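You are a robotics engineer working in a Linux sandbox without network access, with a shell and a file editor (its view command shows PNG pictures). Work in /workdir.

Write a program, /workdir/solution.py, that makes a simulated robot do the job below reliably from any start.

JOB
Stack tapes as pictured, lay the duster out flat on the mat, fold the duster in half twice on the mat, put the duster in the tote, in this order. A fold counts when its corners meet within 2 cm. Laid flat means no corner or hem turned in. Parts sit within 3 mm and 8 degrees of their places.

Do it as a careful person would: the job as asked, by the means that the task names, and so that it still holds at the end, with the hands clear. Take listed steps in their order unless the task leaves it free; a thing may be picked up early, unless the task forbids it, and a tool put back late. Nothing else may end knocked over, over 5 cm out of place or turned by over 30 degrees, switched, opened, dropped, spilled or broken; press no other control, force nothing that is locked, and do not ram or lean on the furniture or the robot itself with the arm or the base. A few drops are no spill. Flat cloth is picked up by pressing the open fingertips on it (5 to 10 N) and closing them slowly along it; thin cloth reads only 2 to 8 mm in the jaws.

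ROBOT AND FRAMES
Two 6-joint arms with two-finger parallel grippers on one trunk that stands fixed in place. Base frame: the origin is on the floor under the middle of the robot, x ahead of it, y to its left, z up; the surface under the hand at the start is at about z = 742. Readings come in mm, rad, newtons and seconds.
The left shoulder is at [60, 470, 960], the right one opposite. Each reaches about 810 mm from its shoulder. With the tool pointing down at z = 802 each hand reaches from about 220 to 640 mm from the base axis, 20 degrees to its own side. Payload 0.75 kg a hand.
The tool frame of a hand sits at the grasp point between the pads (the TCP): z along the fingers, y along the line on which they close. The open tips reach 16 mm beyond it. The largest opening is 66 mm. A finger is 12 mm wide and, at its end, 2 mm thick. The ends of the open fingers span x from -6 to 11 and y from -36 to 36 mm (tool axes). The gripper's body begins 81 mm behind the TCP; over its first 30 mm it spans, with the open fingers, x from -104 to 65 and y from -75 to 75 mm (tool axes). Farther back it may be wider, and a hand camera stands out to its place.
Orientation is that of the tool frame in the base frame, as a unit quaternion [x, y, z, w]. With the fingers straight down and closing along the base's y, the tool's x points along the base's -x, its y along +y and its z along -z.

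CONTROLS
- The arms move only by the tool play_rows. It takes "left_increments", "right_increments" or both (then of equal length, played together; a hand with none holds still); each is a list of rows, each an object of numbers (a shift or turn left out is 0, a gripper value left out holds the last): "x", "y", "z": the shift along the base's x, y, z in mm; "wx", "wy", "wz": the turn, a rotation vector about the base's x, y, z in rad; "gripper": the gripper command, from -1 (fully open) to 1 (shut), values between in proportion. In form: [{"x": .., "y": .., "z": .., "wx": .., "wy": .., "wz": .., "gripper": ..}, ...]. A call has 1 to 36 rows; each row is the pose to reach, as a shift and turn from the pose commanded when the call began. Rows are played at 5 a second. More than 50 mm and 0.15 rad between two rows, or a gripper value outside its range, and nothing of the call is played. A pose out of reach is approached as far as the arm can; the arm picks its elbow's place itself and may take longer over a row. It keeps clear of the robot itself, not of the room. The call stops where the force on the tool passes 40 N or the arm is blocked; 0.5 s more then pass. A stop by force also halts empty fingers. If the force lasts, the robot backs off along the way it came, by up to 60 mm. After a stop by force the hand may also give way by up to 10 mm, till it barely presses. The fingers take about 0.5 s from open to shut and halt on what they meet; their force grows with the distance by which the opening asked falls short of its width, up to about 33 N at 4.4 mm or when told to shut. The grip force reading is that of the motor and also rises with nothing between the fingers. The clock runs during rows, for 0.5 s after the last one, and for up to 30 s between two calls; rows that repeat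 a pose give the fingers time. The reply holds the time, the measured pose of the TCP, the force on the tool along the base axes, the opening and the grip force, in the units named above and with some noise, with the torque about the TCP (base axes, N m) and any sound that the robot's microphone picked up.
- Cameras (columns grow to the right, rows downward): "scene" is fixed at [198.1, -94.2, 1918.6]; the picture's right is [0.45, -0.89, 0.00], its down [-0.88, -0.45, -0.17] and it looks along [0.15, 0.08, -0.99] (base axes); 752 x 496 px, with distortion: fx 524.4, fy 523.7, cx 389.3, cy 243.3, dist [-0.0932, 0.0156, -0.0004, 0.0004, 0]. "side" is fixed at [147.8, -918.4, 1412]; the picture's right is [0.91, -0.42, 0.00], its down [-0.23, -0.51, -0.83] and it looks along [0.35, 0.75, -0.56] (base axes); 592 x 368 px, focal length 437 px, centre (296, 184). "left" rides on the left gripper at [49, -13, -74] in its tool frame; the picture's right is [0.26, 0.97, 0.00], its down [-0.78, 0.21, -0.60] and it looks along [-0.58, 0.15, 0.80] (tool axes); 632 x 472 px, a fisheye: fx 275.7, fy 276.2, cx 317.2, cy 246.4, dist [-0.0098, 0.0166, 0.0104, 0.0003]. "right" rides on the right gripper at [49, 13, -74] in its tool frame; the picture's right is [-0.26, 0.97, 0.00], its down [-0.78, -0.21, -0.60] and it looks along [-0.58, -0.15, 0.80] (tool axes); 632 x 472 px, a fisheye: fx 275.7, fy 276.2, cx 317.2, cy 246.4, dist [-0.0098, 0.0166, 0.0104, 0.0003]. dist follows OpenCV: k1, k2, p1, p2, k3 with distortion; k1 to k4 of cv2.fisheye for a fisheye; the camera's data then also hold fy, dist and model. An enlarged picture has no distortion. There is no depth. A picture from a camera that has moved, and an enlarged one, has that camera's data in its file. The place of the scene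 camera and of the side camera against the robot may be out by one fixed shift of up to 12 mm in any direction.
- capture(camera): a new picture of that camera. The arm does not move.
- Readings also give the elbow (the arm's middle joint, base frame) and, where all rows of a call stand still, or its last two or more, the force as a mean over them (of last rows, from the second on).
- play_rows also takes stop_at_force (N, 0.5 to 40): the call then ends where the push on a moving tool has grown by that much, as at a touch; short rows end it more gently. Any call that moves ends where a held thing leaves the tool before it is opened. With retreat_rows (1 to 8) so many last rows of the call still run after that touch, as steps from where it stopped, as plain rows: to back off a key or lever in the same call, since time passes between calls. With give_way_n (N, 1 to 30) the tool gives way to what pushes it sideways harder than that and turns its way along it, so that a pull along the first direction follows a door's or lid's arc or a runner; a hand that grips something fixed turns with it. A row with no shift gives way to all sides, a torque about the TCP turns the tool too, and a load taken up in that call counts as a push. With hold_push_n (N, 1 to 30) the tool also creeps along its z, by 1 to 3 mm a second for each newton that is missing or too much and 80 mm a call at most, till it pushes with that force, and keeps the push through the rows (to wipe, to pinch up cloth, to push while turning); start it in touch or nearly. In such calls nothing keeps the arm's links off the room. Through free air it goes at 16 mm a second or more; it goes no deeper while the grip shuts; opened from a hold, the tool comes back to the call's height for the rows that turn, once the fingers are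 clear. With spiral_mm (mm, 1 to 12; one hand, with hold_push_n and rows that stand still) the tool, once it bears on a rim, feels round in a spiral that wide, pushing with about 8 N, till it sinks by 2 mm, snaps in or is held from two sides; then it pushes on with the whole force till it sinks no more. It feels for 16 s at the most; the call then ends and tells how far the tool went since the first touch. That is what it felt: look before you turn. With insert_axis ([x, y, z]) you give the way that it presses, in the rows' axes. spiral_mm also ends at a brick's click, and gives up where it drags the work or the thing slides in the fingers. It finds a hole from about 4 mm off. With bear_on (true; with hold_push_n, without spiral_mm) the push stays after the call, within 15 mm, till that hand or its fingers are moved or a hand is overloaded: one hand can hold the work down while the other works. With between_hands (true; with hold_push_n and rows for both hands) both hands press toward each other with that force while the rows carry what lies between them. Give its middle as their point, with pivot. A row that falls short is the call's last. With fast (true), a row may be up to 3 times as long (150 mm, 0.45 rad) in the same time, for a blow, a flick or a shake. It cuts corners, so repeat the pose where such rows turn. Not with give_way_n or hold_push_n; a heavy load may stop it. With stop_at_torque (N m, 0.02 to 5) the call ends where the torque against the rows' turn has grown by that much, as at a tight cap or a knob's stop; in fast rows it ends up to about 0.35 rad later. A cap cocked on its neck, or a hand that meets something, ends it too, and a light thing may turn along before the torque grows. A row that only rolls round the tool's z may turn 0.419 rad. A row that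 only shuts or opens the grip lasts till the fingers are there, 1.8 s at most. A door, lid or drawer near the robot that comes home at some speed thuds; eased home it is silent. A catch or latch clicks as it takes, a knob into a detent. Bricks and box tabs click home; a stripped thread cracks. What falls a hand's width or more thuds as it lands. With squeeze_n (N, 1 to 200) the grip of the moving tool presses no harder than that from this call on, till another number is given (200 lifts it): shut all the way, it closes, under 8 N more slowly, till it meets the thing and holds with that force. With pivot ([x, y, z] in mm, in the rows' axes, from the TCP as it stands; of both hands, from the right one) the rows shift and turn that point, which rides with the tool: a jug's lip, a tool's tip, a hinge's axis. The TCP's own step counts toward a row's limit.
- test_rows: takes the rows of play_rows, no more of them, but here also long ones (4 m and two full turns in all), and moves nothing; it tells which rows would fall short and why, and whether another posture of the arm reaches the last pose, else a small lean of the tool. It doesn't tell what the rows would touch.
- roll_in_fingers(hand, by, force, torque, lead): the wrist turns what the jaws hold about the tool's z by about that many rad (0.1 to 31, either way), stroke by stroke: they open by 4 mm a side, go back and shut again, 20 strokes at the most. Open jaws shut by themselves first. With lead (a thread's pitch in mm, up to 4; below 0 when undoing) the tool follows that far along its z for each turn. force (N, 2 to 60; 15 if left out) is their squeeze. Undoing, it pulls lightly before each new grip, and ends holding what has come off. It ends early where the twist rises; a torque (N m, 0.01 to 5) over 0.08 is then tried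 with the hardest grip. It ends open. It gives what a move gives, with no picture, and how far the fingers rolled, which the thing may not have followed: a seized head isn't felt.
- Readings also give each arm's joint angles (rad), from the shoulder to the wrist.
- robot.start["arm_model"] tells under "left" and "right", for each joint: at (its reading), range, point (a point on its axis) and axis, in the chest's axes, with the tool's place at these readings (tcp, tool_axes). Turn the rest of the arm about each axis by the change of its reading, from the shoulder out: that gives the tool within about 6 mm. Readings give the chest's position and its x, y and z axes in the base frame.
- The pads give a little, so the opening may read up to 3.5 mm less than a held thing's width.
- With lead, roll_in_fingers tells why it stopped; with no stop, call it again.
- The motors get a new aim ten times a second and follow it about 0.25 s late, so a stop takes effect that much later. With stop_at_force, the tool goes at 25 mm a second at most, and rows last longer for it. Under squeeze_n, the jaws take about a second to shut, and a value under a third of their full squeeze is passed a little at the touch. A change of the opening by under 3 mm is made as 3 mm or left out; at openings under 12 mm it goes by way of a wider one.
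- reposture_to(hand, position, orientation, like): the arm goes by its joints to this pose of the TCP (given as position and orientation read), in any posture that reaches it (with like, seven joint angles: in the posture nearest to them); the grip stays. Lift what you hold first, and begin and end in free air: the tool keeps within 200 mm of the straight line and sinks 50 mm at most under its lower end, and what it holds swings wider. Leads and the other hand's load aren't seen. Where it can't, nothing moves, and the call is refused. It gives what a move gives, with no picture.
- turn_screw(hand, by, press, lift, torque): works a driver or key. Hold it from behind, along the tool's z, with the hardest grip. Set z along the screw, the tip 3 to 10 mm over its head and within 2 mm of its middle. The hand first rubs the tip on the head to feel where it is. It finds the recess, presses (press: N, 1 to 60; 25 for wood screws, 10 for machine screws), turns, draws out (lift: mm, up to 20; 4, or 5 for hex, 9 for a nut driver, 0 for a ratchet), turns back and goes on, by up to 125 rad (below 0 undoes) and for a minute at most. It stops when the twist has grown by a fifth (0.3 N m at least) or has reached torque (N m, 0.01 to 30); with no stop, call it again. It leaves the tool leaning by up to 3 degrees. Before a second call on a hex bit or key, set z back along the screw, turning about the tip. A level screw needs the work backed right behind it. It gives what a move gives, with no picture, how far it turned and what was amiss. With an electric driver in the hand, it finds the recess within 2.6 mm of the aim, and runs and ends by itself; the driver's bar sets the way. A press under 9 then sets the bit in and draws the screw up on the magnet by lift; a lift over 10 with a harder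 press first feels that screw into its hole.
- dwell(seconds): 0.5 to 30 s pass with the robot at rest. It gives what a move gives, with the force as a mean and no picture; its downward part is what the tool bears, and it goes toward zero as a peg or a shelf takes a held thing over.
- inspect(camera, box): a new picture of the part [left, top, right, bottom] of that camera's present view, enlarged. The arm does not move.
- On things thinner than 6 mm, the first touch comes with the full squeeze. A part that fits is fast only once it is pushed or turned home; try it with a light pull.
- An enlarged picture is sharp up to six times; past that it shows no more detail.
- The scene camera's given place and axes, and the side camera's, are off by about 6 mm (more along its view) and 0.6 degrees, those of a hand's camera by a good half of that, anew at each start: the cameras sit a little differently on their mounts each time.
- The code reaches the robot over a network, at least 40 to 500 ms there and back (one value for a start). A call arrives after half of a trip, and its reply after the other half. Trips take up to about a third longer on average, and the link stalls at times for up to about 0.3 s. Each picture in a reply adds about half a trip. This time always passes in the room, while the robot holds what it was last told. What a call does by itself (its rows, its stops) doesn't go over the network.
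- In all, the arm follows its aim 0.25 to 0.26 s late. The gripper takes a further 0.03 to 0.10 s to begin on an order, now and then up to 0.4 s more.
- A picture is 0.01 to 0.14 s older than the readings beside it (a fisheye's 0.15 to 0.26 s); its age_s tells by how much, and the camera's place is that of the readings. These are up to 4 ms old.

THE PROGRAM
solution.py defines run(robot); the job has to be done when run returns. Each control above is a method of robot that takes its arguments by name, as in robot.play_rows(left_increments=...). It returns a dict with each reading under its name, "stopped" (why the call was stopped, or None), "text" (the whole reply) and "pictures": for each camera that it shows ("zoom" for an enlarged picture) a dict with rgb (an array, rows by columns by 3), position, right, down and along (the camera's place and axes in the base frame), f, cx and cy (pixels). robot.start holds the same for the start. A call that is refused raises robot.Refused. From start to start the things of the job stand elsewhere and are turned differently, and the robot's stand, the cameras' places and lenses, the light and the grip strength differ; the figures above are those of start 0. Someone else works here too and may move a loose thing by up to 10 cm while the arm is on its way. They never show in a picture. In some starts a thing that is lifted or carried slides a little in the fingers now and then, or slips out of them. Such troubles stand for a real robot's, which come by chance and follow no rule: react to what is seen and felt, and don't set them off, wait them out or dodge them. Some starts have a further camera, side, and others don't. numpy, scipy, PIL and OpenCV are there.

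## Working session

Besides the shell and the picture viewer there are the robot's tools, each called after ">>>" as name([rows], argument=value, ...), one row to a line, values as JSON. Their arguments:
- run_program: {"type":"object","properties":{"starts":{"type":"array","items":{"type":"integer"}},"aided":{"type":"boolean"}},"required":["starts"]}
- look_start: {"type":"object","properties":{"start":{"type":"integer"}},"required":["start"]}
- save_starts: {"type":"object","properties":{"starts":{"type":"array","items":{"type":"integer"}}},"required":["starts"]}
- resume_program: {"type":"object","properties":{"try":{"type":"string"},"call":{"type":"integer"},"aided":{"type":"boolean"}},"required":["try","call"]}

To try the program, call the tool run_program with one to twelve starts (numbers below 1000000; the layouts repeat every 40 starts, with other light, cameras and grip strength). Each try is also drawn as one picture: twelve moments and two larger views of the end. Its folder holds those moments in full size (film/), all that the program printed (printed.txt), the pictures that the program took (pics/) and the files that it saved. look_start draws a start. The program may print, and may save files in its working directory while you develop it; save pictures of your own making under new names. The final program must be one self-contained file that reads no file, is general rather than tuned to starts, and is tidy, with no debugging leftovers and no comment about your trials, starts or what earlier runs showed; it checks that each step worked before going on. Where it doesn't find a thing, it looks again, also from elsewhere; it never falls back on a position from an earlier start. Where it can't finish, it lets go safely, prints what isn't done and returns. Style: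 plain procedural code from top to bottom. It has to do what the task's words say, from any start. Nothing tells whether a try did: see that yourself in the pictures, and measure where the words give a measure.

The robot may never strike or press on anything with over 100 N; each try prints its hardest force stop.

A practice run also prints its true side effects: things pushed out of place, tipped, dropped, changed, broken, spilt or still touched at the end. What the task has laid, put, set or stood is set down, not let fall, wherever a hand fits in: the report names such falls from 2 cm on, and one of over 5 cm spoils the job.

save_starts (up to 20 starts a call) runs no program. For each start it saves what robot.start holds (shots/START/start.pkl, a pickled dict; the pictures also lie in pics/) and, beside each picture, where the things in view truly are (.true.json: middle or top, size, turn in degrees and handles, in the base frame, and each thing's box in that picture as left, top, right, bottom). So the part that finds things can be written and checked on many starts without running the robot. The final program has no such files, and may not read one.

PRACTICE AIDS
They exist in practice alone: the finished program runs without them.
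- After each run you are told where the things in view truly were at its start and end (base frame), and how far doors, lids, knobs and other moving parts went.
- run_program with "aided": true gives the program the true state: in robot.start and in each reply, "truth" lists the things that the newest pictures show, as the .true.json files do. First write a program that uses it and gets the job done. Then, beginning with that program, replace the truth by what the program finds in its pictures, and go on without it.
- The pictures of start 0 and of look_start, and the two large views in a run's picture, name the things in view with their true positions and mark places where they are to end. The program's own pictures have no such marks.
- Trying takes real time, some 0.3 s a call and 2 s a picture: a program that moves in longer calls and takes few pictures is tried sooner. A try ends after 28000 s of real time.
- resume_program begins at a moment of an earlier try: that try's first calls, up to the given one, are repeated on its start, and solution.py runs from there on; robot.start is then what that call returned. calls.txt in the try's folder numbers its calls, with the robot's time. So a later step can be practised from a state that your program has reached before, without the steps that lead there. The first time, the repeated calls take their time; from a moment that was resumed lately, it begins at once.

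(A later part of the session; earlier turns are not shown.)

```bash
cd /workdir && cat src/f_cloth.py src/g_grip.py
```

```text
# ---------------------------------------------------------------- seeing the duster

def yellowness(colours):
    red, green, blue = np.moveaxis(colours, -1, 0)
    return (np.minimum(red, 1.15 * green) - blue) / (np.maximum(red, green) + 20) * (green > 0.5 * red)


def cloth_outline(pic, middle, half, z=MAT_Z + 2, least_area=6000):
    """The outline of the largest yellow patch, anticlockwise with a point every mm, or None."""
    colours, origin = plan_view(pic, middle, half, z, 1.0)
    mask = (smooth(yellowness(colours), 0.8) > 0.3).astype(np.uint8)
    mask = cv2.morphologyEx(mask, cv2.MORPH_OPEN, np.ones((3, 3), np.uint8))
    contours = cv2.findContours(mask, cv2.RETR_EXTERNAL, cv2.CHAIN_APPROX_NONE)[0]
    if not contours or max(map(cv2.contourArea, contours)) < least_area:
        return None
    points = max(contours, key=cv2.contourArea)[:, 0, ::-1] + origin
    if cv2.contourArea(points.astype(np.float32), True) < 0:
        points = points[::-1]
    points = gaussian_filter1d(points, 1.2, axis=0, mode="wrap")
    closed = np.vstack([points, points[:1]])
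    run = np.r_[0, np.cumsum(norm(np.diff(closed, axis=0)))]
    return np.column_stack([np.interp(np.arange(0, run[-1], 1.0), run, closed[:, i]) for i in (0, 1)])


def see_duster():
    """Clear the view and return the duster's outline."""
    park()
    for camera in ("scene", "scene", "left", "right"):
        rough = cloth_outline(look(camera), on_mat(0, 60), (280, 600))
        if rough is None:
            continue
        middle = (rough.min(0) + rough.max(0)) / 2
        radius = norm(rough - middle).max() + 25
        pic = look_closely(at(middle, MAT_Z), radius)
        outline = cloth_outline(pic, middle, radius)
        if outline is not None:
            log_cloth(pic, outline)  # DEV
            return outline
    raise Unfinished("the duster was not found")


def openness(outline):
    """The share of the whole duster's area that the outline holds."""
    return cv2.contourArea(outline.astype(np.float32)) / DUSTER_SIDE ** 2


def angles_along(outline, span):
    """The inner angle at each point of the outline, between the points span mm before and after it."""
    before, after = np.roll(outline, span, 0) - outline, np.roll(outline, -span, 0) - outline
    return (bearing(before.T) - bearing(after.T)) % (2 * np.pi)


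def find_corners(outline, widest=2.2):
    """Indices of the outline's convex corners."""
    angles = angles_along(outline, 14)
    return np.flatnonzero((angles < widest) & (angles == minimum_filter1d(angles, 25, mode="wrap")))


def stretch(outline, first, last):
    """The part of the outline from one index to another."""
    return np.roll(outline, -first, 0)[:(last - first) % len(outline) + 1]


def bulge(points):
    """How far points stray from the line between the first and the last."""
    return abs((points - points[0]) @ across(unit(points[-1] - points[0]))).max()


def fit_box(outline):
    """The corners, anticlockwise, where the four main sides of a roughly oblong outline meet."""
    corners = cv2.boxPoints(cv2.minAreaRect(outline.astype(np.float32))).astype(float)
    corners = corners if cv2.contourArea(corners.astype(np.float32), True) > 0 else corners[::-1]
    for _ in range(2):
        ends = [norm(outline - corner).argmin() for corner in corners]
        lines = []
        for first, last in zip(ends, np.roll(ends, -1)):
            side = stretch(outline, first, last)
            side = side[len(side) // 7:len(side) - len(side) // 7]
            if len(side) < 20:
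                return corners
            lines.append(cv2.fitLine(side.astype(np.float32), cv2.DIST_HUBER, 0, 0.01, 0.01).reshape(2, 2))
        for k in range(4):
            (way, point), (next_way, next_point) = lines[k - 1], lines[k]
            if abs(across(next_way) @ way) > 0.5:
                corners[k] = point + way * (across(next_way) @ (next_point - point)) / (across(next_way) @ way)
    return corners


def box_misfit(outline, corners):
    """How far the outline stays from each corner, and how far it strays from the sides."""
    polygon = corners.astype(np.float32)
    strays = [abs(cv2.pointPolygonTest(polygon, (float(x), float(y)), True)) for x, y in outline[::3]]
    return np.array([norm(outline - corner).min() for corner in corners]), max(strays)


def from_mat(points):
    """Places in the mat's own axes."""
    middle, yaw = state["mat"]
    return (np.asarray(points)[..., :2] - middle) @ np.array([heading(yaw), across(heading(yaw))]).T


def sides_of(corners):
    return norm(np.roll(corners, -1, 0) - corners)


def overhang(points):
    """How far points lie outside the mat."""
    return (abs(from_mat(points)) - MAT_HALF).max()


def lies_flat(outline, tolerance):
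    """Whether the outline is the whole square on the mat, with every corner out."""
    corners = fit_box(outline)
    gaps, stray = box_misfit(outline, corners)
    note('flat? open %.3f' % openness(outline), 'sides', sides_of(corners), 'gaps', gaps, 'stray %.1f' % stray, 'at', from_mat(corners).round().tolist())  # DEV
    return (openness(outline) > 0.95 and sides_of(corners).min() > 0.965 * DUSTER_SIDE and gaps.max() < tolerance and stray < tolerance
            and overhang(corners) < 8)


# ---------------------------------------------------------------- taking hold of the duster

def clear_of_body(pose):
    """Whether the gripper keeps clear of the plate on which the arms stand."""
    points = pose[0] + GRIPPER_HULL @ pose[1].T
    return not ((points[:, 0] < BODY_FRONT_X + 18) & (points[:, 2] < BODY_TOP_Z + 12)).any()


def nearest():
    """The least x on the mat at which a hem can be taken, clear of the robot's body and of the mat's rim."""
    return max(-154, BODY_FRONT_X + 105 - state["mat"][0][0])


def spot_at(outline, index, freedom=0.8):
    """A place just inside the outline, the bearing that leads inward there, and how far a grip may turn from it."""
    point, before, after = (outline[(index + step) % len(outline)] for step in (0, -28, 28))
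    inward = unit(unit(before - point) + unit(after - point) + 0.5 * across(unit(after - before)))
    return point + (17 if freedom > 0.6 else 10) * inward, bearing(inward), freedom


def plan_grip(hand, outline, spot, wanted=None, top_only=False):
    """The best way for the hand to take the cloth at a spot: (cost, place, rotation, inward direction), or None.

    The fingers straddle the edge and take every layer; with top_only both stand on the cloth and take one."""
    anchor, middle, freedom = spot
    polygon, options = outline.astype(np.float32), []
    for angle in middle + np.linspace(-freedom, freedom, 9):
        way = heading(angle)
        depth = next((d for d in range(40) if cv2.pointPolygonTest(polygon, tuple(anchor - d * way), False) < 0), 40)
        place = anchor + (GRIP_SPAN / 2 + (5 if top_only else -GRIP_MARGIN) - depth) * way
        yaw = outward(hand, place) + wrap(angle + np.pi / 2 - outward(hand, place), np.pi)
        lean = least_lean(hand, at(place, MAT_Z), yaw, most=0.72, spare=12)
        on_table = from_mat(place)[0] > -MAT_HALF[0] - 5
        if lean is not None and on_table and clear_of_body(tip_pose(at(place, MAT_Z), turn(at(-0.08 * across(way), 0)) @ tool(yaw, lean))):
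            options.append((lean + 0.4 * abs(wrap(angle - (middle if wanted is None else wanted))), place, tool(yaw, lean), way))
    return min(options, key=lambda option: option[0]) if options else None


def holds_cloth(hands):
    return all(1.0 < grip_width(hand) < 20 for hand in hands)


def roll_of(hand):
    """The slope of the line between the two fingertips."""
    return np.arcsin(where(hand)[1][2, 1])


def press(rolls, push, rows=3):
    """Press the fingertips on the cloth at these slopes; returns each hand's slope and height."""
    paths = {}
    for hand, roll in rolls.items():
        place, rotation = aimed(hand)
        axis = unit(np.cross(rotation[:, 1], UP))
        paths[hand] = [tip_pose(place + rotation @ TIP, turn(np.clip(roll - roll_of(hand), -0.14, 0.14) * axis) @ rotation)] * rows
    play(paths, hold_push_n=push, insert_axis=[0, 0, -1])
    return {hand: np.array([roll_of(hand), tip(hand)[2]]) for hand in rolls}


def bed_fingers(hands, push=7.0):
    """Rock the pressing hands to find the slope at which they sink lowest, where both fingertips bear."""
    rolls = {hand: 0.0 for hand in hands}
    press(rolls, push, 7)
    for _ in range(2):
        up, down = (press({hand: rolls[hand] + rock for hand in hands}, push) for rock in (0.065, -0.065))
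        shifts = {hand: (up[hand][0] + down[hand][0]) / 2 - (up[hand][1] - down[hand][1]) / grip_width(hand) - rolls[hand] for hand in hands}
        rolls = {hand: rolls[hand] + np.clip(shifts[hand], -0.07, 0.07) for hand in hands}
        note('bed', {h: (np.degrees([up[h][0], down[h][0], rolls[h]]).round(1).tolist(), round(float(up[h][1]), 2), round(float(down[h][1]), 2)) for h in hands})  # DEV
        if max(map(abs, shifts.values())) < 0.04:
            break
    for _ in range(3):
        press(rolls, push)
        if max(abs(roll_of(hand) - rolls[hand]) for hand in hands) < 0.01:
            break


def hover(grips):
    """Bring the open fingertips over their places (hand: (xy, rotation))."""
    routes = {}
    for hand, (xy, rotation) in grips.items():
        above = at(xy - 90 * rotation[:2, 2], MAT_Z + 150)
        routes[hand] = [leaning(hand, above, rotation), leaning(hand, at(xy, MAT_Z + 60), rotation)]
    return move(routes, rest=1, widths={hand: GRIP_SPAN for hand in grips})


def touch_down(grips):
    """Lower the fingertips onto their places (hand: (xy, rotation)) and bed them; tells whether they got there."""
    for height in (32, 15, 1):
        for hand in grips:
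            trust_reading(hand)
        if not move({hand: [tip_pose(at(xy, MAT_Z + height), rotation)] for hand, (xy, rotation) in grips.items()}, step=12):
            return False
    for hand in grips: show(hand, 'near %s' % (tip(hand) - at(grips[hand][0], MAT_Z)))  # DEV
    bed_fingers(grips)
    return True


def shut_and_lift(hands):
    """Shut the fingers and raise the hands clear; tells whether every hand has the cloth."""
    set_grip({hand: 0.0 for hand in hands}, 1)
    move({hand: [leaning(hand, aimed(hand)[0] + aimed(hand)[1] @ TIP + 45 * UP, aimed(hand)[1])] for hand in hands}, step=12, rest=1)
    for hand in hands:
        trust_reading(hand)
        show(hand, 'lifted')  # DEV
    return holds_cloth(hands)


def pinch_up(hands):
    """Close the pressing fingers slowly, which gathers the top layer, and lift."""
    openings = np.linspace(GRIP_SPAN - 4, 12, 5)
    for first in range(0, 5, 2):
        if play({hand: [aimed(hand)] * (5 - first) for hand in hands}, {hand: openings[first:] for hand in hands}):
            break
    for hand in hands: show(hand, 'pinched')  # DEV
    return shut_and_lift(hands)


def outer_finger(hand, way):
    """The tip of the finger that lies against the direction way."""
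    closing = where(hand)[1][:, 1]
    return tip(hand) - np.sign(closing[:2] @ way) * grip_width(hand) / 2 * closing


def sweep_up(inward):
    """While one finger pins the cloth, the other sweeps up every layer of its edge (hand: direction into the cloth); then lift."""
    starts = {hand: (outer_finger(hand, way), where(hand)[1]) for hand, way in inward.items()}
    trace = {hand: [] for hand in inward}  # DEV
    for share in np.arange(1, 7) / 6:
        opening, paths = GRIP_SPAN + share * (12 - GRIP_SPAN), {}
        for hand, way in inward.items():
            start, rotation = starts[hand]
            rolled = turn(at(-0.15 * share * across(way), 0)) @ rotation
            outer = at(start[:2] + share * (GRIP_SPAN - 8) * way, outer_finger(hand, way)[2])
            paths[hand] = [tip_pose(outer + np.sign(rolled[:2, 1] @ way) * opening / 2 * rolled[:, 1], rolled)] * 3
        play(paths, {hand: opening for hand in inward}, hold_push_n=4, insert_axis=[0, 0, -1])
        for hand, way in inward.items(): d = outer_finger(hand, way) - starts[hand][0]; trace[hand].append('%.0f/%.1f' % (d[:2] @ way, d[2]))  # DEV
    note('swept', trace)  # DEV
    return shut_and_lift(inward)


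def take(plans, all_layers=False):
    """Carry out planned grips (hand: plan); tells whether every hand has the cloth."""
    grips = {hand: plan[1:3] for hand, plan in plans.items()}
    all_layers = all_layers or DEV.get('sweep') and not DEV.pop('top', 0)  # DEV
    note('take', {h: (from_mat(p[1]).round().tolist(), round(float(np.degrees(bearing(p[3])))), round(float(norm(tilt_of(p[2]))), 2)) for h, p in plans.items()}, 'all' * bool(all_layers))  # DEV
    if not (hover(grips) and touch_down(grips)):
        return False
    return sweep_up({hand: plan[3] for hand, plan in plans.items()}) if all_layers else pinch_up(plans)


def hand_yaw(hand):
    """The hand's yaw, counted from its arm's bearing so that it tells how far the wrist is wound."""
    place, rotation = aimed(hand)
    return outward(hand, place) + wrap(yaw_of(rotation) - outward(hand, place))


def carry(routes, yaws, step=25.0, rest=0):
    """Take the fingertips through points (hand: list), turning the hands evenly to yaws; tells whether they still hold."""
    poses = {}
    for hand, points in routes.items():
        start = hand_yaw(hand)
        poses[hand] = []
        for point, share in zip(points, np.arange(1, len(points) + 1) / len(points)):
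            twist = np.clip(start + share * (yaws[hand] - start) - outward(hand, point), -2.6, 2.6)
            poses[hand].append(reaching(hand, point, outward(hand, point) + twist))
    move(poses, step, rest)
    return holds_cloth(routes)


def release(hands=HANDS):
    """Open the fingers slowly and draw the hands back, up and apart."""
    openings = np.linspace(14, 30, 3)
    play({hand: [aimed(hand)] * len(openings) for hand in hands}, {hand: openings for hand in hands})
    routes = {}
    for hand in hands:
        place, rotation = aimed(hand)
        point = place + rotation @ TIP
        away = 45 * unit((point - tip(OTHER[hand]))[:2]) * (len(hands) > 1)
        routes[hand] = [leaning(hand, point + 60 * UP, rotation), leaning(hand, point + at(away - 70 * rotation[:2, 2], 130), rotation)]
    move(routes, 20)


def give_up(hands=HANDS):
    """Set down whatever the hands still hold and let go of it."""
    note('GIVE UP', {h: grip_width(h) for h in hands})  # DEV
    holding = [hand for hand in hands if grip_width(hand) > 0.3 and tip(hand)[2] > MAT_Z + 15]
    empty = [hand for hand in hands if hand not in holding]
    if empty:
        release(empty)
    if holding:
        park(empty)
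        middle = np.mean([tip(hand) for hand in holding], axis=0)
        shift = at((on_mat(nearest() + 80, 0)[0], 0) - middle[:2], 0) * (middle[2] > MAT_Z + 100)
        carry({hand: [tip(hand) + shift, at(tip(hand) + shift, MAT_Z + 18)] for hand in holding}, {hand: hand_yaw(hand) for hand in holding})
        release(holding)
    return False
```

```bash
cd /workdir && cat src/h_spread.py src/i_fold.py src/dev.py exp.py v.py
```

```text
# ---------------------------------------------------------------- laying the duster flat

def hang_and_trail(plan):
    """Lift the duster by one spot until it hangs free and trail it down rightward, which lays a corner bare."""
    if not take({"left": plan}):
        return give_up(["left"])
    end = at((on_mat(nearest() + 75, 0)[0], max(-115, on_mat(0, -145)[1])), MAT_Z + 10)
    start = end + (-10, 470, 415)
    yaw = hand_yaw("left") + bearing(start - end) - bearing(plan[3])
    yaws = {"left": outward("left", end) + np.clip(wrap(yaw - outward("left", end)), -1.8, 1.8)}
    top = at(plan[1] + 0.3 * (start[:2] - plan[1]), start[2] + 10)
    if not carry({"left": line(tip("left"), top, 4) + line(top, start, 4)}, yaws, 35, 5):
        return give_up(["left"])
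    bend = at(start[:2] + 0.25 * (end - start)[:2], start[2] - 50)
    carry({"left": line(start, bend, 2) + line(bend, end, 6)}, yaws)
    release(["left"])


def fetch(plan):
    """The right hand draws the duster to where the left one reaches it."""
    if not take({"right": plan}):
        return give_up(["right"])
    goal = at((on_mat(nearest() + 55, 0)[0], 90), MAT_Z + 10)
    carry({"right": [tip("right") + 160 * UP, goal + 160 * UP, goal]}, {"right": outward("right", goal)})
    release(["right"])


def pull(hand):
    """The force across the arm's plane, where the joints' friction hardly shows."""
    force = np.array(state["reading"].get(hand + "_mean force", state["reading"][hand + "_wrist_force"]))
    return -SIDE[hand] * force[:2] @ across(heading(outward(hand, tip(hand))))


def carry_both(stops, span, yaws, step=25.0, rest=0):
    """Take the hands, span apart across the mat, through stops (x and y on the mat, height)."""
    return carry({hand: [at(on_mat(x, y + SIDE[hand] * span / 2), MAT_Z + height) for x, y, height in stops] for hand in HANDS},
                 yaws, step, rest)


def spread(plans, body, by_hem):
    """Lift the duster by two grips, draw it taut and trail it down over the mat.

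    body is a point within the cloth. Held by a hem, it is laid down with the same face up."""
    if not take(plans):
        return give_up()
    held = (tip("left") - tip("right"))[:2]
    middle, span = (tip("left") + tip("right"))[:2] / 2, norm(held) - 6
    swing = wrap(state["mat"][1] + np.pi / 2 - bearing(held))
    yaws = {hand: hand_yaw(hand) + swing for hand in HANDS}
    away = by_hem and (body - middle) @ across(held) > 0
    free = DUSTER_SIDE - 20 if by_hem else 255
    side = np.clip(-state["mat"][0][1], -12, 12) if by_hem else max(30, 40 - state["mat"][0][1])
    high = on_mat(-60, side)
    routes = {hand: [at(middle + share ** 2 * (high - middle) + SIDE[hand] * span / 2 * heading(bearing(held) + swing * share ** 2),
                        MAT_Z + (free + 30) * min(1, 1.3 * share)) for share in np.linspace(0.15, 1, 7)] for hand in HANDS}
    if not carry(routes, yaws, 30, 3):
        return give_up()
    for _ in range(20 * by_hem):
        note('  span', round(span), round(norm(tip('left') - tip('right')), 1), 'pull %.1f %.1f' % (pull('left'), pull('right')), grip_width('left'), grip_width('right'))  # DEV
        if pull("left") + pull("right") > 3 or norm(tip("left") - tip("right")) > DUSTER_SIDE - 26:
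            break
        span += 8
        carry_both([(-60, side, free + 30)], span, yaws, 30, 2)
    span = norm(tip("left") - tip("right")) - 2
    note('taut', round(span), 'away', away, 'swing %.2f' % swing)  # DEV
    near = nearest() + TAB
    if away:
        approach = [(-222, side, free + 30), (-222, side, free - 20)]
        end = near + DUSTER_SIDE - 2 * TAB
        trail = [(-120, side, free - 45), (end - 25, side, 32)]
    else:
        first, end = (205, near) if by_hem else (150, near + 15)
        approach = [(first, side, free + 30), (first - 10, side, free + 8)]
        trail = [(first - 120, side, free - 25), (end + 25, side, 32)]
    if not carry_both(approach, span, yaws, 25, 3):
        return give_up()
    for hand in HANDS:
        trust_reading(hand, 0.5)
    carry_both(trail, span, yaws, 22)
    for hand in HANDS:
        trust_reading(hand)
    carry_both([(end, side, 14)], span, yaws, 12, 1)
    for hand in HANDS: show(hand, 'down %s' % from_mat(tip(hand)))  # DEV
    release()
    return away


def share_out(outline, spots, wanted=None):
    """Two spots dealt to the hands in the way that suits them best: (cost, plans), or None."""
    options = []
    for pair in (spots, spots[::-1]):
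        swing = abs(wrap(bearing(pair[0][0] - pair[1][0]) - np.pi / 2))
        plans = {hand: plan_grip(hand, outline, spot, wanted) for hand, spot in zip(HANDS, pair)} if swing < 1.9 else {}
        if plans and all(plans.values()):
            options.append((swing + sum(plan[0] for plan in plans.values()), plans))
    return min(options, key=lambda option: option[0]) if options else None


def corner_grips(outline, first, last):
    """Grips at the two ends of the hem that runs from one index of the outline to another: (cost, plans), or None."""
    return share_out(outline, [spot_at(outline, first), spot_at(outline, last)], bearing(across(outline[last] - outline[first])))


def hem_grips(outline, favour):
    """Grips at two corners that have a whole straight hem between them, or None; favour is the best way for it to face."""
    corners = find_corners(outline, 2.15)
    angles = angles_along(outline, 35)
    options = []
    for first in corners:
        for last in corners:
            hem = stretch(outline, first, last)
            length = norm(hem[-1] - hem[0])
            dealt = 0.86 < length / DUSTER_SIDE < 1.05 and len(hem) < 1.2 * length and bulge(hem) < 26 and corner_grips(outline, first, last)
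            if dealt:
                doubt = abs(length - 0.98 * DUSTER_SIDE) / 15 + bulge(hem) / 15 + abs(angles[[first, last]] - np.pi / 2).sum() / 0.6
                options.append((doubt + 0.3 * dealt[0] + 1.5 * across(unit(hem[-1] - hem[0])) @ favour, dealt[1]))
    note('hems', np.round(sorted(o[0] for o in options), 1))  # DEV
    return min(options, key=lambda option: option[0])[1] if options else None


def apex_grips(outline):
    """Where the duster lies doubled in a triangle: grips at its far corner and its right one, which share a hem; or None."""
    x, y = from_mat(outline).T
    apex, end = (x - 0.2 * abs(y - y.mean())).argmax(), (y + 0.3 * x).argmin()
    note('apex', from_mat(outline[[apex, end]]).round().tolist(), np.degrees(angles_along(outline, 25)[apex]).round())  # DEV
    dealt = (200 < norm(outline[apex] - outline[end]) < 1.05 * DUSTER_SIDE and angles_along(outline, 25)[apex] < 2.2
             and corner_grips(outline, end, apex))
    return dealt[1] if dealt else None


def slant_grips(outline):
    """Where the outline spans a diagonal: a grip at its right end, and one on a hem some way short of its left end."""
    thinned = outline[::2]
    lengths = norm(thinned[:, None] - thinned[None])
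    right, left = sorted(2 * np.array(np.unravel_index(lengths.argmax(), lengths.shape)), key=lambda index: outline[index, 1])
    note('diameter', lengths.max().round())  # DEV
    if lengths.max() < 1.22 * DUSTER_SIDE:
        return None
    axis, options = unit(outline[left] - outline[right]), []
    for step in (-100, -80, -60, 0, 60, 80, 100):
        index = (left + step) % len(outline)
        aside = abs((outline[index] - outline[left]) @ across(axis))
        dealt = aside >= 0.45 * abs(step) and share_out(outline, [spot_at(outline, right), spot_at(outline, index, 0.5 if step else 0.8)])
        if dealt and step:
            beyond = (index + 15 * np.sign(step)) % len(outline)
            crooked = bulge(stretch(outline, *((left, beyond) if step > 0 else (beyond, left))))
            options.append((abs(aside / abs(step) - 0.71) * 100 + 2 * crooked - 0.3 * aside + 5 * dealt[0], dealt[1]))
        elif dealt:
            options.append((100, dealt[1]))
    return min(options, key=lambda option: option[0])[1] if options else None


def loose_end(hand, outline, spurned=(), top_only=False):
    """A grip at the spot within the hand's reach that is most likely a corner, or None."""
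    merit = norm(outline - outline.mean(0)) - 25 * abs(angles_along(outline, 20) - np.pi / 2)
    for place in spurned:
        merit -= 150 * (norm(outline - place) < 70)
    plans = (plan_grip(hand, outline, spot_at(outline, index), top_only=top_only) for index in np.argsort(-merit)[::4])
    return next((plan for plan in plans if plan), None)


def lay_flat():
    """Open the duster step by step until it lies flat on the mat; its outline."""
    steps, spurned, away = [], [], False
    for _ in range(DEV.get('steps', 24)):
        outline = see_duster()
        hems = next((k for k, step in enumerate(steps[::-1]) if step != "hem"), len(steps))
        if lies_flat(outline, 9 + 1.5 * steps.count("hem")):
            return outline
        hem = (openness(outline) > 0.75 and hems < 6 and hem_grips(outline, heading(np.pi * away))
               or steps[-1:] == ["slant"] and apex_grips(outline))
        slant = not hem and steps[-1:] == ["hang"] and slant_grips(outline)
        steps.append("hem" if hem else "slant" if slant else "hang")
        note('ACTION', steps[-1])  # DEV
        if hem or slant:
            away, spurned = spread(hem or slant, outline.mean(0), bool(hem)), []
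            continue
        top_only = steps[-3:] == ["hang"] * 3 and steps.count("hang") % 2 == 1
        DEV['top'] = top_only  # DEV
        plan = loose_end("left", outline, spurned, top_only)
        if plan:
            hang_and_trail(plan)
            spurned = [tip("left")[:2]]
        elif loose_end("right", outline):
            fetch(loose_end("right", outline))
        else:
            break
    raise Unfinished("the duster could not be laid flat")


# ---------------------------------------------------------------- folding

def corner_in(pic, guess, out, side, z=MAT_Z + 3):
    """Where a picture shows the corner that is expected at guess, with edges facing out and side; or None."""
    outline = cloth_outline(pic, guess - 15 * (out + side), 70, z, 1000)
    if outline is None:
        return None
    local = (outline - guess) @ np.array([out, side]).T
    inside = local[local.sum(1).argmax()] - local
    edges = [local[(abs(inside[:, 1 - i] - 14) < 7) & (inside[:, i] < 25), i] for i in (0, 1)]
    if min(map(len, edges)) == 0:
        return None
    return guess + edges[0].max() * out + edges[1].max() * side


def hem_yaw(ends):
    """The bearing across a hem with these ends (hand: place), the left hand's end being on the left."""
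    return bearing(ends["left"] - ends["right"]) - np.pi / 2


def see_corners(guesses, sense, tolerance):
    """Each hand looks at its corner of a hem that faces along its yaw (sense 1) or against it; the corners, or None."""
    way, corners = heading(hem_yaw(guesses)), {}
    for hand in HANDS:
        pic = look(hand)
        corners[hand] = corner_in(pic, guesses[hand], sense * way, SIDE[hand] * across(way))
        keep_pic('p_' + hand, pic); note('corner', hand, None if corners[hand] is None else (corners[hand] - guesses[hand]) @ np.array([way, across(way)]).T)  # DEV
        if corners[hand] is None or norm(corners[hand] - guesses[hand]) > tolerance:
            return None
    return corners


def hem_rotation(hand, yaw):
    """The hand's rotation on a hem: closing across it, and leaning along it so that the wrists keep apart."""
    return tool(yaw - SIDE[hand] * np.pi / 2, state["hem"]["lean"][hand])


def hem_points(corners, ahead):
    """Where the hands hold a hem with these corners, moved ahead along its yaw."""
    way = heading(hem_yaw(corners))
    return {hand: corners[hand] + ahead * way - SIDE[hand] * state["hem"]["inset"][hand] * across(way) for hand in HANDS}


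def hem_at(middle, yaw):
    """The corners of the held hem when it has this middle and yaw."""
    return {hand: middle + SIDE[hand] * state["hem"]["length"] / 2 * across(heading(yaw)) for hand in HANDS}


def held_hem():
    """The middle of the held hem and the bearing across it."""
    tips, insets = {hand: tip(hand)[:2] for hand in HANDS}, state["hem"]["inset"]
    yaw = hem_yaw(tips)
    return (tips["left"] + tips["right"] + (insets["left"] - insets["right"]) * across(heading(yaw))) / 2, yaw


def carry_hem(stops, step=18.0, rest=0):
    """Take the held hem through stops (corners, ahead, height); tells whether both hands still have it."""
    move({hand: [leaning(hand, at(hem_points(corners, ahead)[hand], MAT_Z + height), hem_rotation(hand, hem_yaw(corners)))
                 for corners, ahead, height in stops] for hand in HANDS}, step, rest)
    return holds_cloth(HANDS)


def take_hem(corners, leans, all_layers):
    """Pick up the hem between these corners (hand: xy) with both hands; tells whether they have it."""
    state["hem"] = dict(inset={hand: 12.0 for hand in HANDS}, lean=leans, length=norm(corners["left"] - corners["right"]) - 4)

    def grips():
        return {hand: (xy, hem_rotation(hand, hem_yaw(corners))) for hand, xy in hem_points(corners, GRIP_SPAN / 2 - GRIP_MARGIN).items()}

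    corners = hover(grips()) and see_corners(corners, -1, 18)
    if not corners or not touch_down(grips()):
        return False
    keep_state('bed')  # DEV
    corners = see_corners(corners, -1, 15) or corners
    way = heading(hem_yaw(corners))
    state["hem"]["inset"] = {hand: SIDE[hand] * (corners[hand] - tip(hand)[:2]) @ across(way) for hand in HANDS}
    state["hem"]["depth"] = {hand: (tip(hand)[:2] - corners[hand]) @ way + GRIP_SPAN / 2 for hand in HANDS}
    note('hold', {h: (round(float(state['hem']['depth'][h]), 1), round(float(state['hem']['inset'][h]), 1)) for h in HANDS})  # DEV
    state["hem"]["corners"] = corners
    return sweep_up({hand: way for hand in HANDS}) if all_layers or DEV.get('sweep') else pinch_up(HANDS)


def left_behind(hand):
    """Whether cloth still lies where the hand has just lifted its corner from."""
    corners = state["hem"]["corners"]
    way = heading(hem_yaw(corners))
    points = [at(corners[hand] + ahead * way - SIDE[hand] * inward * across(way), MAT_Z + 1) for ahead in range(2, 24, 3) for inward in range(3, 19, 3)]
    pic = look(hand)
    share = np.mean(sample(yellowness(pic["rgb"].astype(np.float32)), project(pic, np.array(points))) > 0.3)
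    keep_pic('p_behind' + hand, pic); note('left behind', hand, '%.2f' % share)  # DEV
    return share > 0.4


def lay_on(guesses, sense):
    """Bring the held hem down on the one whose corners lie near guesses, moving along its yaw (sense 1) or against it."""
    if not carry_hem([(guesses, -90 * sense, 78)], rest=2):
        return give_up()
    corners = see_corners(guesses, sense, 70) or guesses
    keep_state('mid'); tc('mid')  # DEV
    tab = DEV.get('tab', TAB)
    for distance, height in ((tab + 28, 42), (tab + 11, 25), (tab, 15)):
        for hand in HANDS:
            trust_reading(hand)
        carry_hem([(corners, -distance * sense, height)], 12, 1)
    for hand in HANDS: show(hand, 'low %s' % ((tip(hand) - at(hem_points(corners, -tab * sense)[hand], MAT_Z + 15)) @ turn(hem_yaw(corners) * UP))); snap(hand, 'low' + hand)  # DEV
    keep_state('low')  # DEV
    held = holds_cloth(HANDS)
    release()
    return held


def near_end(outline):
    """The two corners (hand: xy) of the outline's side that faces the robot."""
    corners = fit_box(outline)
    right, left = sorted(corners[np.argsort(from_mat(corners)[:, 0])[:2]], key=lambda corner: corner[1])
    return dict(left=left, right=right)


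def fold_once(outline):
    """Hang the flat duster up by its near hem, turn it and lay it down doubled over, the crease toward the tote."""
    if not take_hem(near_end(outline), dict(left=0.0, right=0.0), False):
        return give_up()
    keep_state('held')  # DEV
    start, start_yaw = held_hem()
    free, half, yaw = DUSTER_SIDE - 22, DUSTER_SIDE / 2, state["mat"][1] - np.pi / 2
    goal = on_mat(nearest() + half - 10, min(MAT_HALF[1] - 20, 150 - state["mat"][0][1]))
    run_up = np.clip(235 - goal[1], 40, 100)
    corners = hem_at(goal, yaw)
    rise = [(hem_at(start + share ** 2 * (goal - start), start_yaw + share ** 2 * (yaw - start_yaw)), -run_up * share ** 2,
             (free + 22) * min(1, 1.3 * share)) for share in np.linspace(0.15, 1, 7)]
    if not carry_hem(rise, 30, 5):
        return give_up()
    for hand in HANDS:
        trust_reading(hand, 0.5)
        show(hand, 'top')  # DEV
    carry_hem([(corners, 12 - run_up, free + 8), (corners, 60, free - 28), (corners, 95, free - 45), (corners, half + 5, free - half)])
    for hand in HANDS:
        trust_reading(hand, 0.5)
        show(hand, 'turn')  # DEV
    return lay_on(corners, -1)


def fold_again(outline):
    """Draw the oblong nearer by its near end, then turn that end over onto the other."""
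    if not take_hem(near_end(outline), dict(left=0.48, right=0.58), True) or left_behind("left"):
        return give_up()
    keep_state('held'); tc('held')  # DEV
    start, yaw = held_hem()
    far = start + (max(on_mat(-10, 0)[0], BODY_FRONT_X + 280) - start[0]) / np.cos(yaw) * heading(yaw)
    corners = hem_at(far, yaw)
    if not carry_hem([(corners, ((start - far) @ heading(yaw) - 190) / 2, 115), (corners, -190, 170)], rest=1):
        return give_up()
    for hand in HANDS:
        trust_reading(hand, 0.5)
    carry_hem([(corners, -165, 145)])
    return lay_on(corners, 1)


def is_folded(outline, length):
    """Whether the outline is a neat oblong of this length and half the duster's width."""
    corners = fit_box(outline)
    gaps, stray = box_misfit(outline, corners)
    excess = np.sort(sides_of(corners)) - np.repeat([DUSTER_SIDE / 2, length], 2)
    note('folded? open %.3f' % openness(outline), 'sides', sides_of(corners), 'gaps', gaps, 'stray %.1f' % stray, 'at', from_mat(corners).round().tolist())  # DEV
    return -20 < excess.min() and excess.max() < 20 and stray < 20


# ---------------------------------------------------------------- into the tote

def put_in_tote(outline):
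    """Sweep up the folded duster's closed edge and draw it low over the rim into the tote."""
    corners = fit_box(outline)
    near, far = sorted(corners[np.argsort(from_mat(corners)[:, 1])[:2]], key=lambda corner: corner[0])
    way = across(unit(far - near))
    plan = plan_grip("right", outline, ((near + far) / 2 + 10 * way, bearing(way), 0.15))
    if not plan or not take({"right": plan}, True):
        return give_up(["right"])
    keep_state('held'); tc('held')  # DEV
    yaws = {"right": hand_yaw("right") + wrap(state["tote"][1] + np.pi / 2 - bearing(way))}
    route = [at(plan[1] - 50 * way, MAT_Z + 75), at(tote_point(45, TOTE_HALF[1] + 70), MAT_Z + 100), at(tote_point(45, 60), MAT_Z + 100)]
    if not carry({"right": route}, yaws, 20, 1):
        return give_up(["right"])
    tc('rim')  # DEV
    for stops in (((-6, 90), (-33, 60), (-53, 30)), ((-63, 12),)):
        trust_reading("right")
        carry({"right": [at(tote_point(45, y), TOTE_FLOOR_Z + height) for y, height in stops]}, yaws, 12, 1)
    held = holds_cloth(["right"])
    release(["right"])
    return held


# ---------------------------------------------------------------- DEV ONLY
import time, pickle, sys, traceback, os
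np.set_printoptions(suppress=True, linewidth=200, precision=1)
DEV = {'t0': time.time(), 'n': 0, 'truth': {}, 'log': None}
def note(*a):
    if DEV['log'] is None: DEV['log'] = open('notes.txt', 'w')
    print('[%d %.0fs %.0fr]' % (DEV['n'], state['reading'].get('time_s', 0), time.time() - DEV['t0']), *a, file=DEV['log'], flush=True)
class Spy:
    def __init__(s, r): s.r = r; s.start = r.start; s.Refused = r.Refused
    def __getattr__(s, n):
        f = getattr(s.r, n)
        def g(**k):
            DEV['n'] += 1
            r = f(**k)
            for t in r.get('truth') or []:
                DEV['truth'][t['name'] + ('_box' if t['name'] == 'tote' and 'centre' in t else '')] = t
            if r.get('stopped'): note('stopped:', r['stopped'])
            extra = [l for l in r['text'].split('\n') if not l.startswith(('left_', 'right_', 'chest', 'time_s', 'taken', 'stopped')) and 'times; it' not in l and 'joints allow' not in l and 'stops so far' not in l]
            if extra: note('said:', ' | '.join(extra))
            return r
        return g
def show(hand, tag=''):
    r = state['reading']; p, R = where(hand); a = aimed(hand)
    note(tag, hand, 'tip', tip(hand), 'lag', p - a[0], np.degrees(turn_between(a[1], R)), 'F', r.get(hand + '_mean force', r[hand + '_wrist_force']), 'w', grip_width(hand), 'gf', r[hand + '_grip_force'])
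def true_to_world(p):
    m = DEV['truth']['mat']; p = np.array(p, float)
    return at(on_mat(*(p[:2] - m['top'][:2])), p[2])
def true_corners():
    return np.array([true_to_world(p) for p in DEV['truth']['duster']['own_corners']])
def keep(name, obj):
    pickle.dump(obj, open(name + '.pkl', 'wb'))
def keep_pic(name, pic, **k):
    q = {a: b for a, b in pic.items() if a != 'rgb'}; q['png'] = cv2.imencode('.png', pic['rgb'])[1]
    keep('%03d_%s' % (DEV['n'], name), dict(pic=q, truth=dict(DEV['truth']), mat=state.get('mat'), **k))
def keep_state(name='state'):
    st = {k: v for k, v in state.items() if k not in ('robot', 'reading', 'views', 'fingers')}
    st['views'] = {h: [{a: b for a, b in p.items() if a != 'rgb'} for p in state['views'][h]] for h in HANDS}
    st['fingers'] = {h: ({a: b for a, b in p.items() if a != 'rgb'}, e) for h, (p, e) in state['fingers'].items()}
    keep('%03d_%s' % (DEV['n'], name), (st, DEV['truth'], DEV['n']))
def load_state(robot, path):
    st, tr, n = pickle.load(open(path, 'rb')); state.update(st); state['robot'] = robot; state['reading'] = robot.start; DEV['truth'] = tr; DEV['n'] = n
def cal_report():
    note('mat', state['mat'][0], np.degrees(state['mat'][1]), 'true', DEV['truth'].get('mat', {}).get('top'), 'scene', state['scene_pose'][0] - given_pose(state['scene'])[0], np.degrees(turn_between(given_pose(state['scene'])[1], state['scene_pose'][1])))
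    for h in HANDS:
        e = state['errors'][h]
        ms = [edge_misfit(p, p['edge'], hand_camera_pose(p, e)) for p in state['views'][h]]
        p, ed = state['fingers'][h]
        note(h, np.degrees(e[:9]), e[9:15], np.degrees(e[15:]), [(len(m), round(float(np.median(abs(m))), 2)) for m in ms], 'fing %.2f' % np.median(abs(edge_misfit(p, ed, mounted(camera_in_tool(p), e)))))


def guarded(f):
    def g(robot):
        try: f(Spy(robot))
        except Exception as e:
            note(traceback.format_exc()); print('EXC', repr(e), traceback.extract_tb(e.__traceback__)[-1][1:3])
    return g
def log_cloth(pic, outline):
    if 'duster' in DEV['truth']:
        keep_pic('cloth', pic, outline=outline, corners=true_corners(), tag=DEV.get('tag'))
        note('cloth open %.2f' % openness(outline), DEV['truth']['duster']['lies_open'], np.c_[from_mat(true_corners()), true_corners()[:, 2]].round().astype(int).tolist())
    else:
        keep_pic('cloth', pic, outline=outline, tag=DEV.get('tag')); note('cloth open %.2f' % openness(outline))
    keep_state()
def log_pinch(hand, grip):
    note('pinch', hand, from_mat(grip[0]), 'off', tip(hand) - at(grip[0], MAT_Z), 'lean %.2f' % norm(tilt_of(where(hand)[1])), 'w', grip_width(hand))
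def snap(hand, tag, box=(200, 70, 460, 270)):
    keep_pic('p_' + tag, dict(state['robot'].inspect(camera=hand, box=list(box))['pictures']['zoom']))
def named_corners(o):
    c = fit_box(o); m = from_mat(c) - from_mat(c).mean(0)
    return {k: c[np.argmax(m @ v)] for k, v in dict(nl=(-1, 1), nr=(-1, -1), fl=(1, 1), fr=(1, -1)).items()}
def probe(poses):
    args = {}
    for h, pose in poses.items():
        pose = as_read(h, pose); place, rot = state['aim'][h]
        args[h + '_increments'] = [dict(zip(("x", "y", "z", "wx", "wy", "wz"), np.r_[pose[0] - place, turn_between(rot, pose[1])].tolist()))]
    return state['robot'].r.test_rows(**args)['text'][:230].replace('\n', ' | ')
def short_end(o):
    c = fit_box(o); sides = [(c[k], c[k - 1]) for k in range(4) if norm(c[k] - c[k - 1]) < 230]
    a, b = min(sides, key=lambda s: s[0][0] + s[1][0])
    return dict(left=a, right=b) if a[1] > b[1] else dict(left=b, right=a)
def variant():
    p = '/workdir/tmp/variant'; k = int(open(p).read()); open(p, 'w').write(str(k + 1)); return k
def tc(tag=''):
    look('scene'); c = true_corners()
    note(tag, np.c_[from_mat(c), c[:, 2]].round().astype(int).tolist(), 'spread %.0f' % norm(c[:, None] - c[None]).max())
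@guarded
def run(robot):
    DEV['steps'] = 9
    begin(robot); calibrate(); cal_report()
    DEV['sweep'] = int(robot.start['left_position'][0] * 10) % 2 == 1
    for level in range(4): stack_tape(level)
    note('TAPES DONE', DEV['sweep']); keep_state('tapes')
    o = lay_flat(); note('FLAT')
    fold_once(o); o = see_duster(); ok = is_folded(o, DUSTER_SIDE); note('FOLD1', ok); tc('F1')
    if not ok: return
    for k in range(3):
        done = fold_again(o); o = see_duster()
        if done or not is_folded(o, DUSTER_SIDE): break
    ok = is_folded(o, DUSTER_SIDE / 2); note('FOLD2', ok); tc('F2')
    if not ok: return
    see_tote(); put_in_tote(o); park(); tc('END'); keep_pic('p_end', look_closely(at(tote_point(45, 0), MAT_Z), 150))
import sys,glob,cv2,numpy as np
from viewc import load,draw
from mont import mont
# v.py COLS SIZE files : cloth plan views and raw pictures in one montage
size=int(sys.argv[2]); ims=[]
for f in sys.argv[3:]:
    if f.endswith('_cloth.pkl'): im=draw(f,(215,215),430/size)[0]
    elif f.endswith('.png'): im=cv2.imread(f)
    else:
        d=load(f); im=d['pic']['rgb'][:,:,::-1].astype(np.float32); im=np.ascontiguousarray(np.clip(im*235/np.percentile(im,99.5),0,255).astype(np.uint8))
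        cv2.putText(im,f.split('/')[-2][:3]+' '+f.split('/')[-1][:-4],(3,24),0,.8,(255,255,0),2)
    k=size/max(im.shape[:2]); ims.append(cv2.resize(im,None,fx=k,fy=k,interpolation=cv2.INTER_AREA))
mont(ims,'tmp/m.png',int(sys.argv[1]))
```

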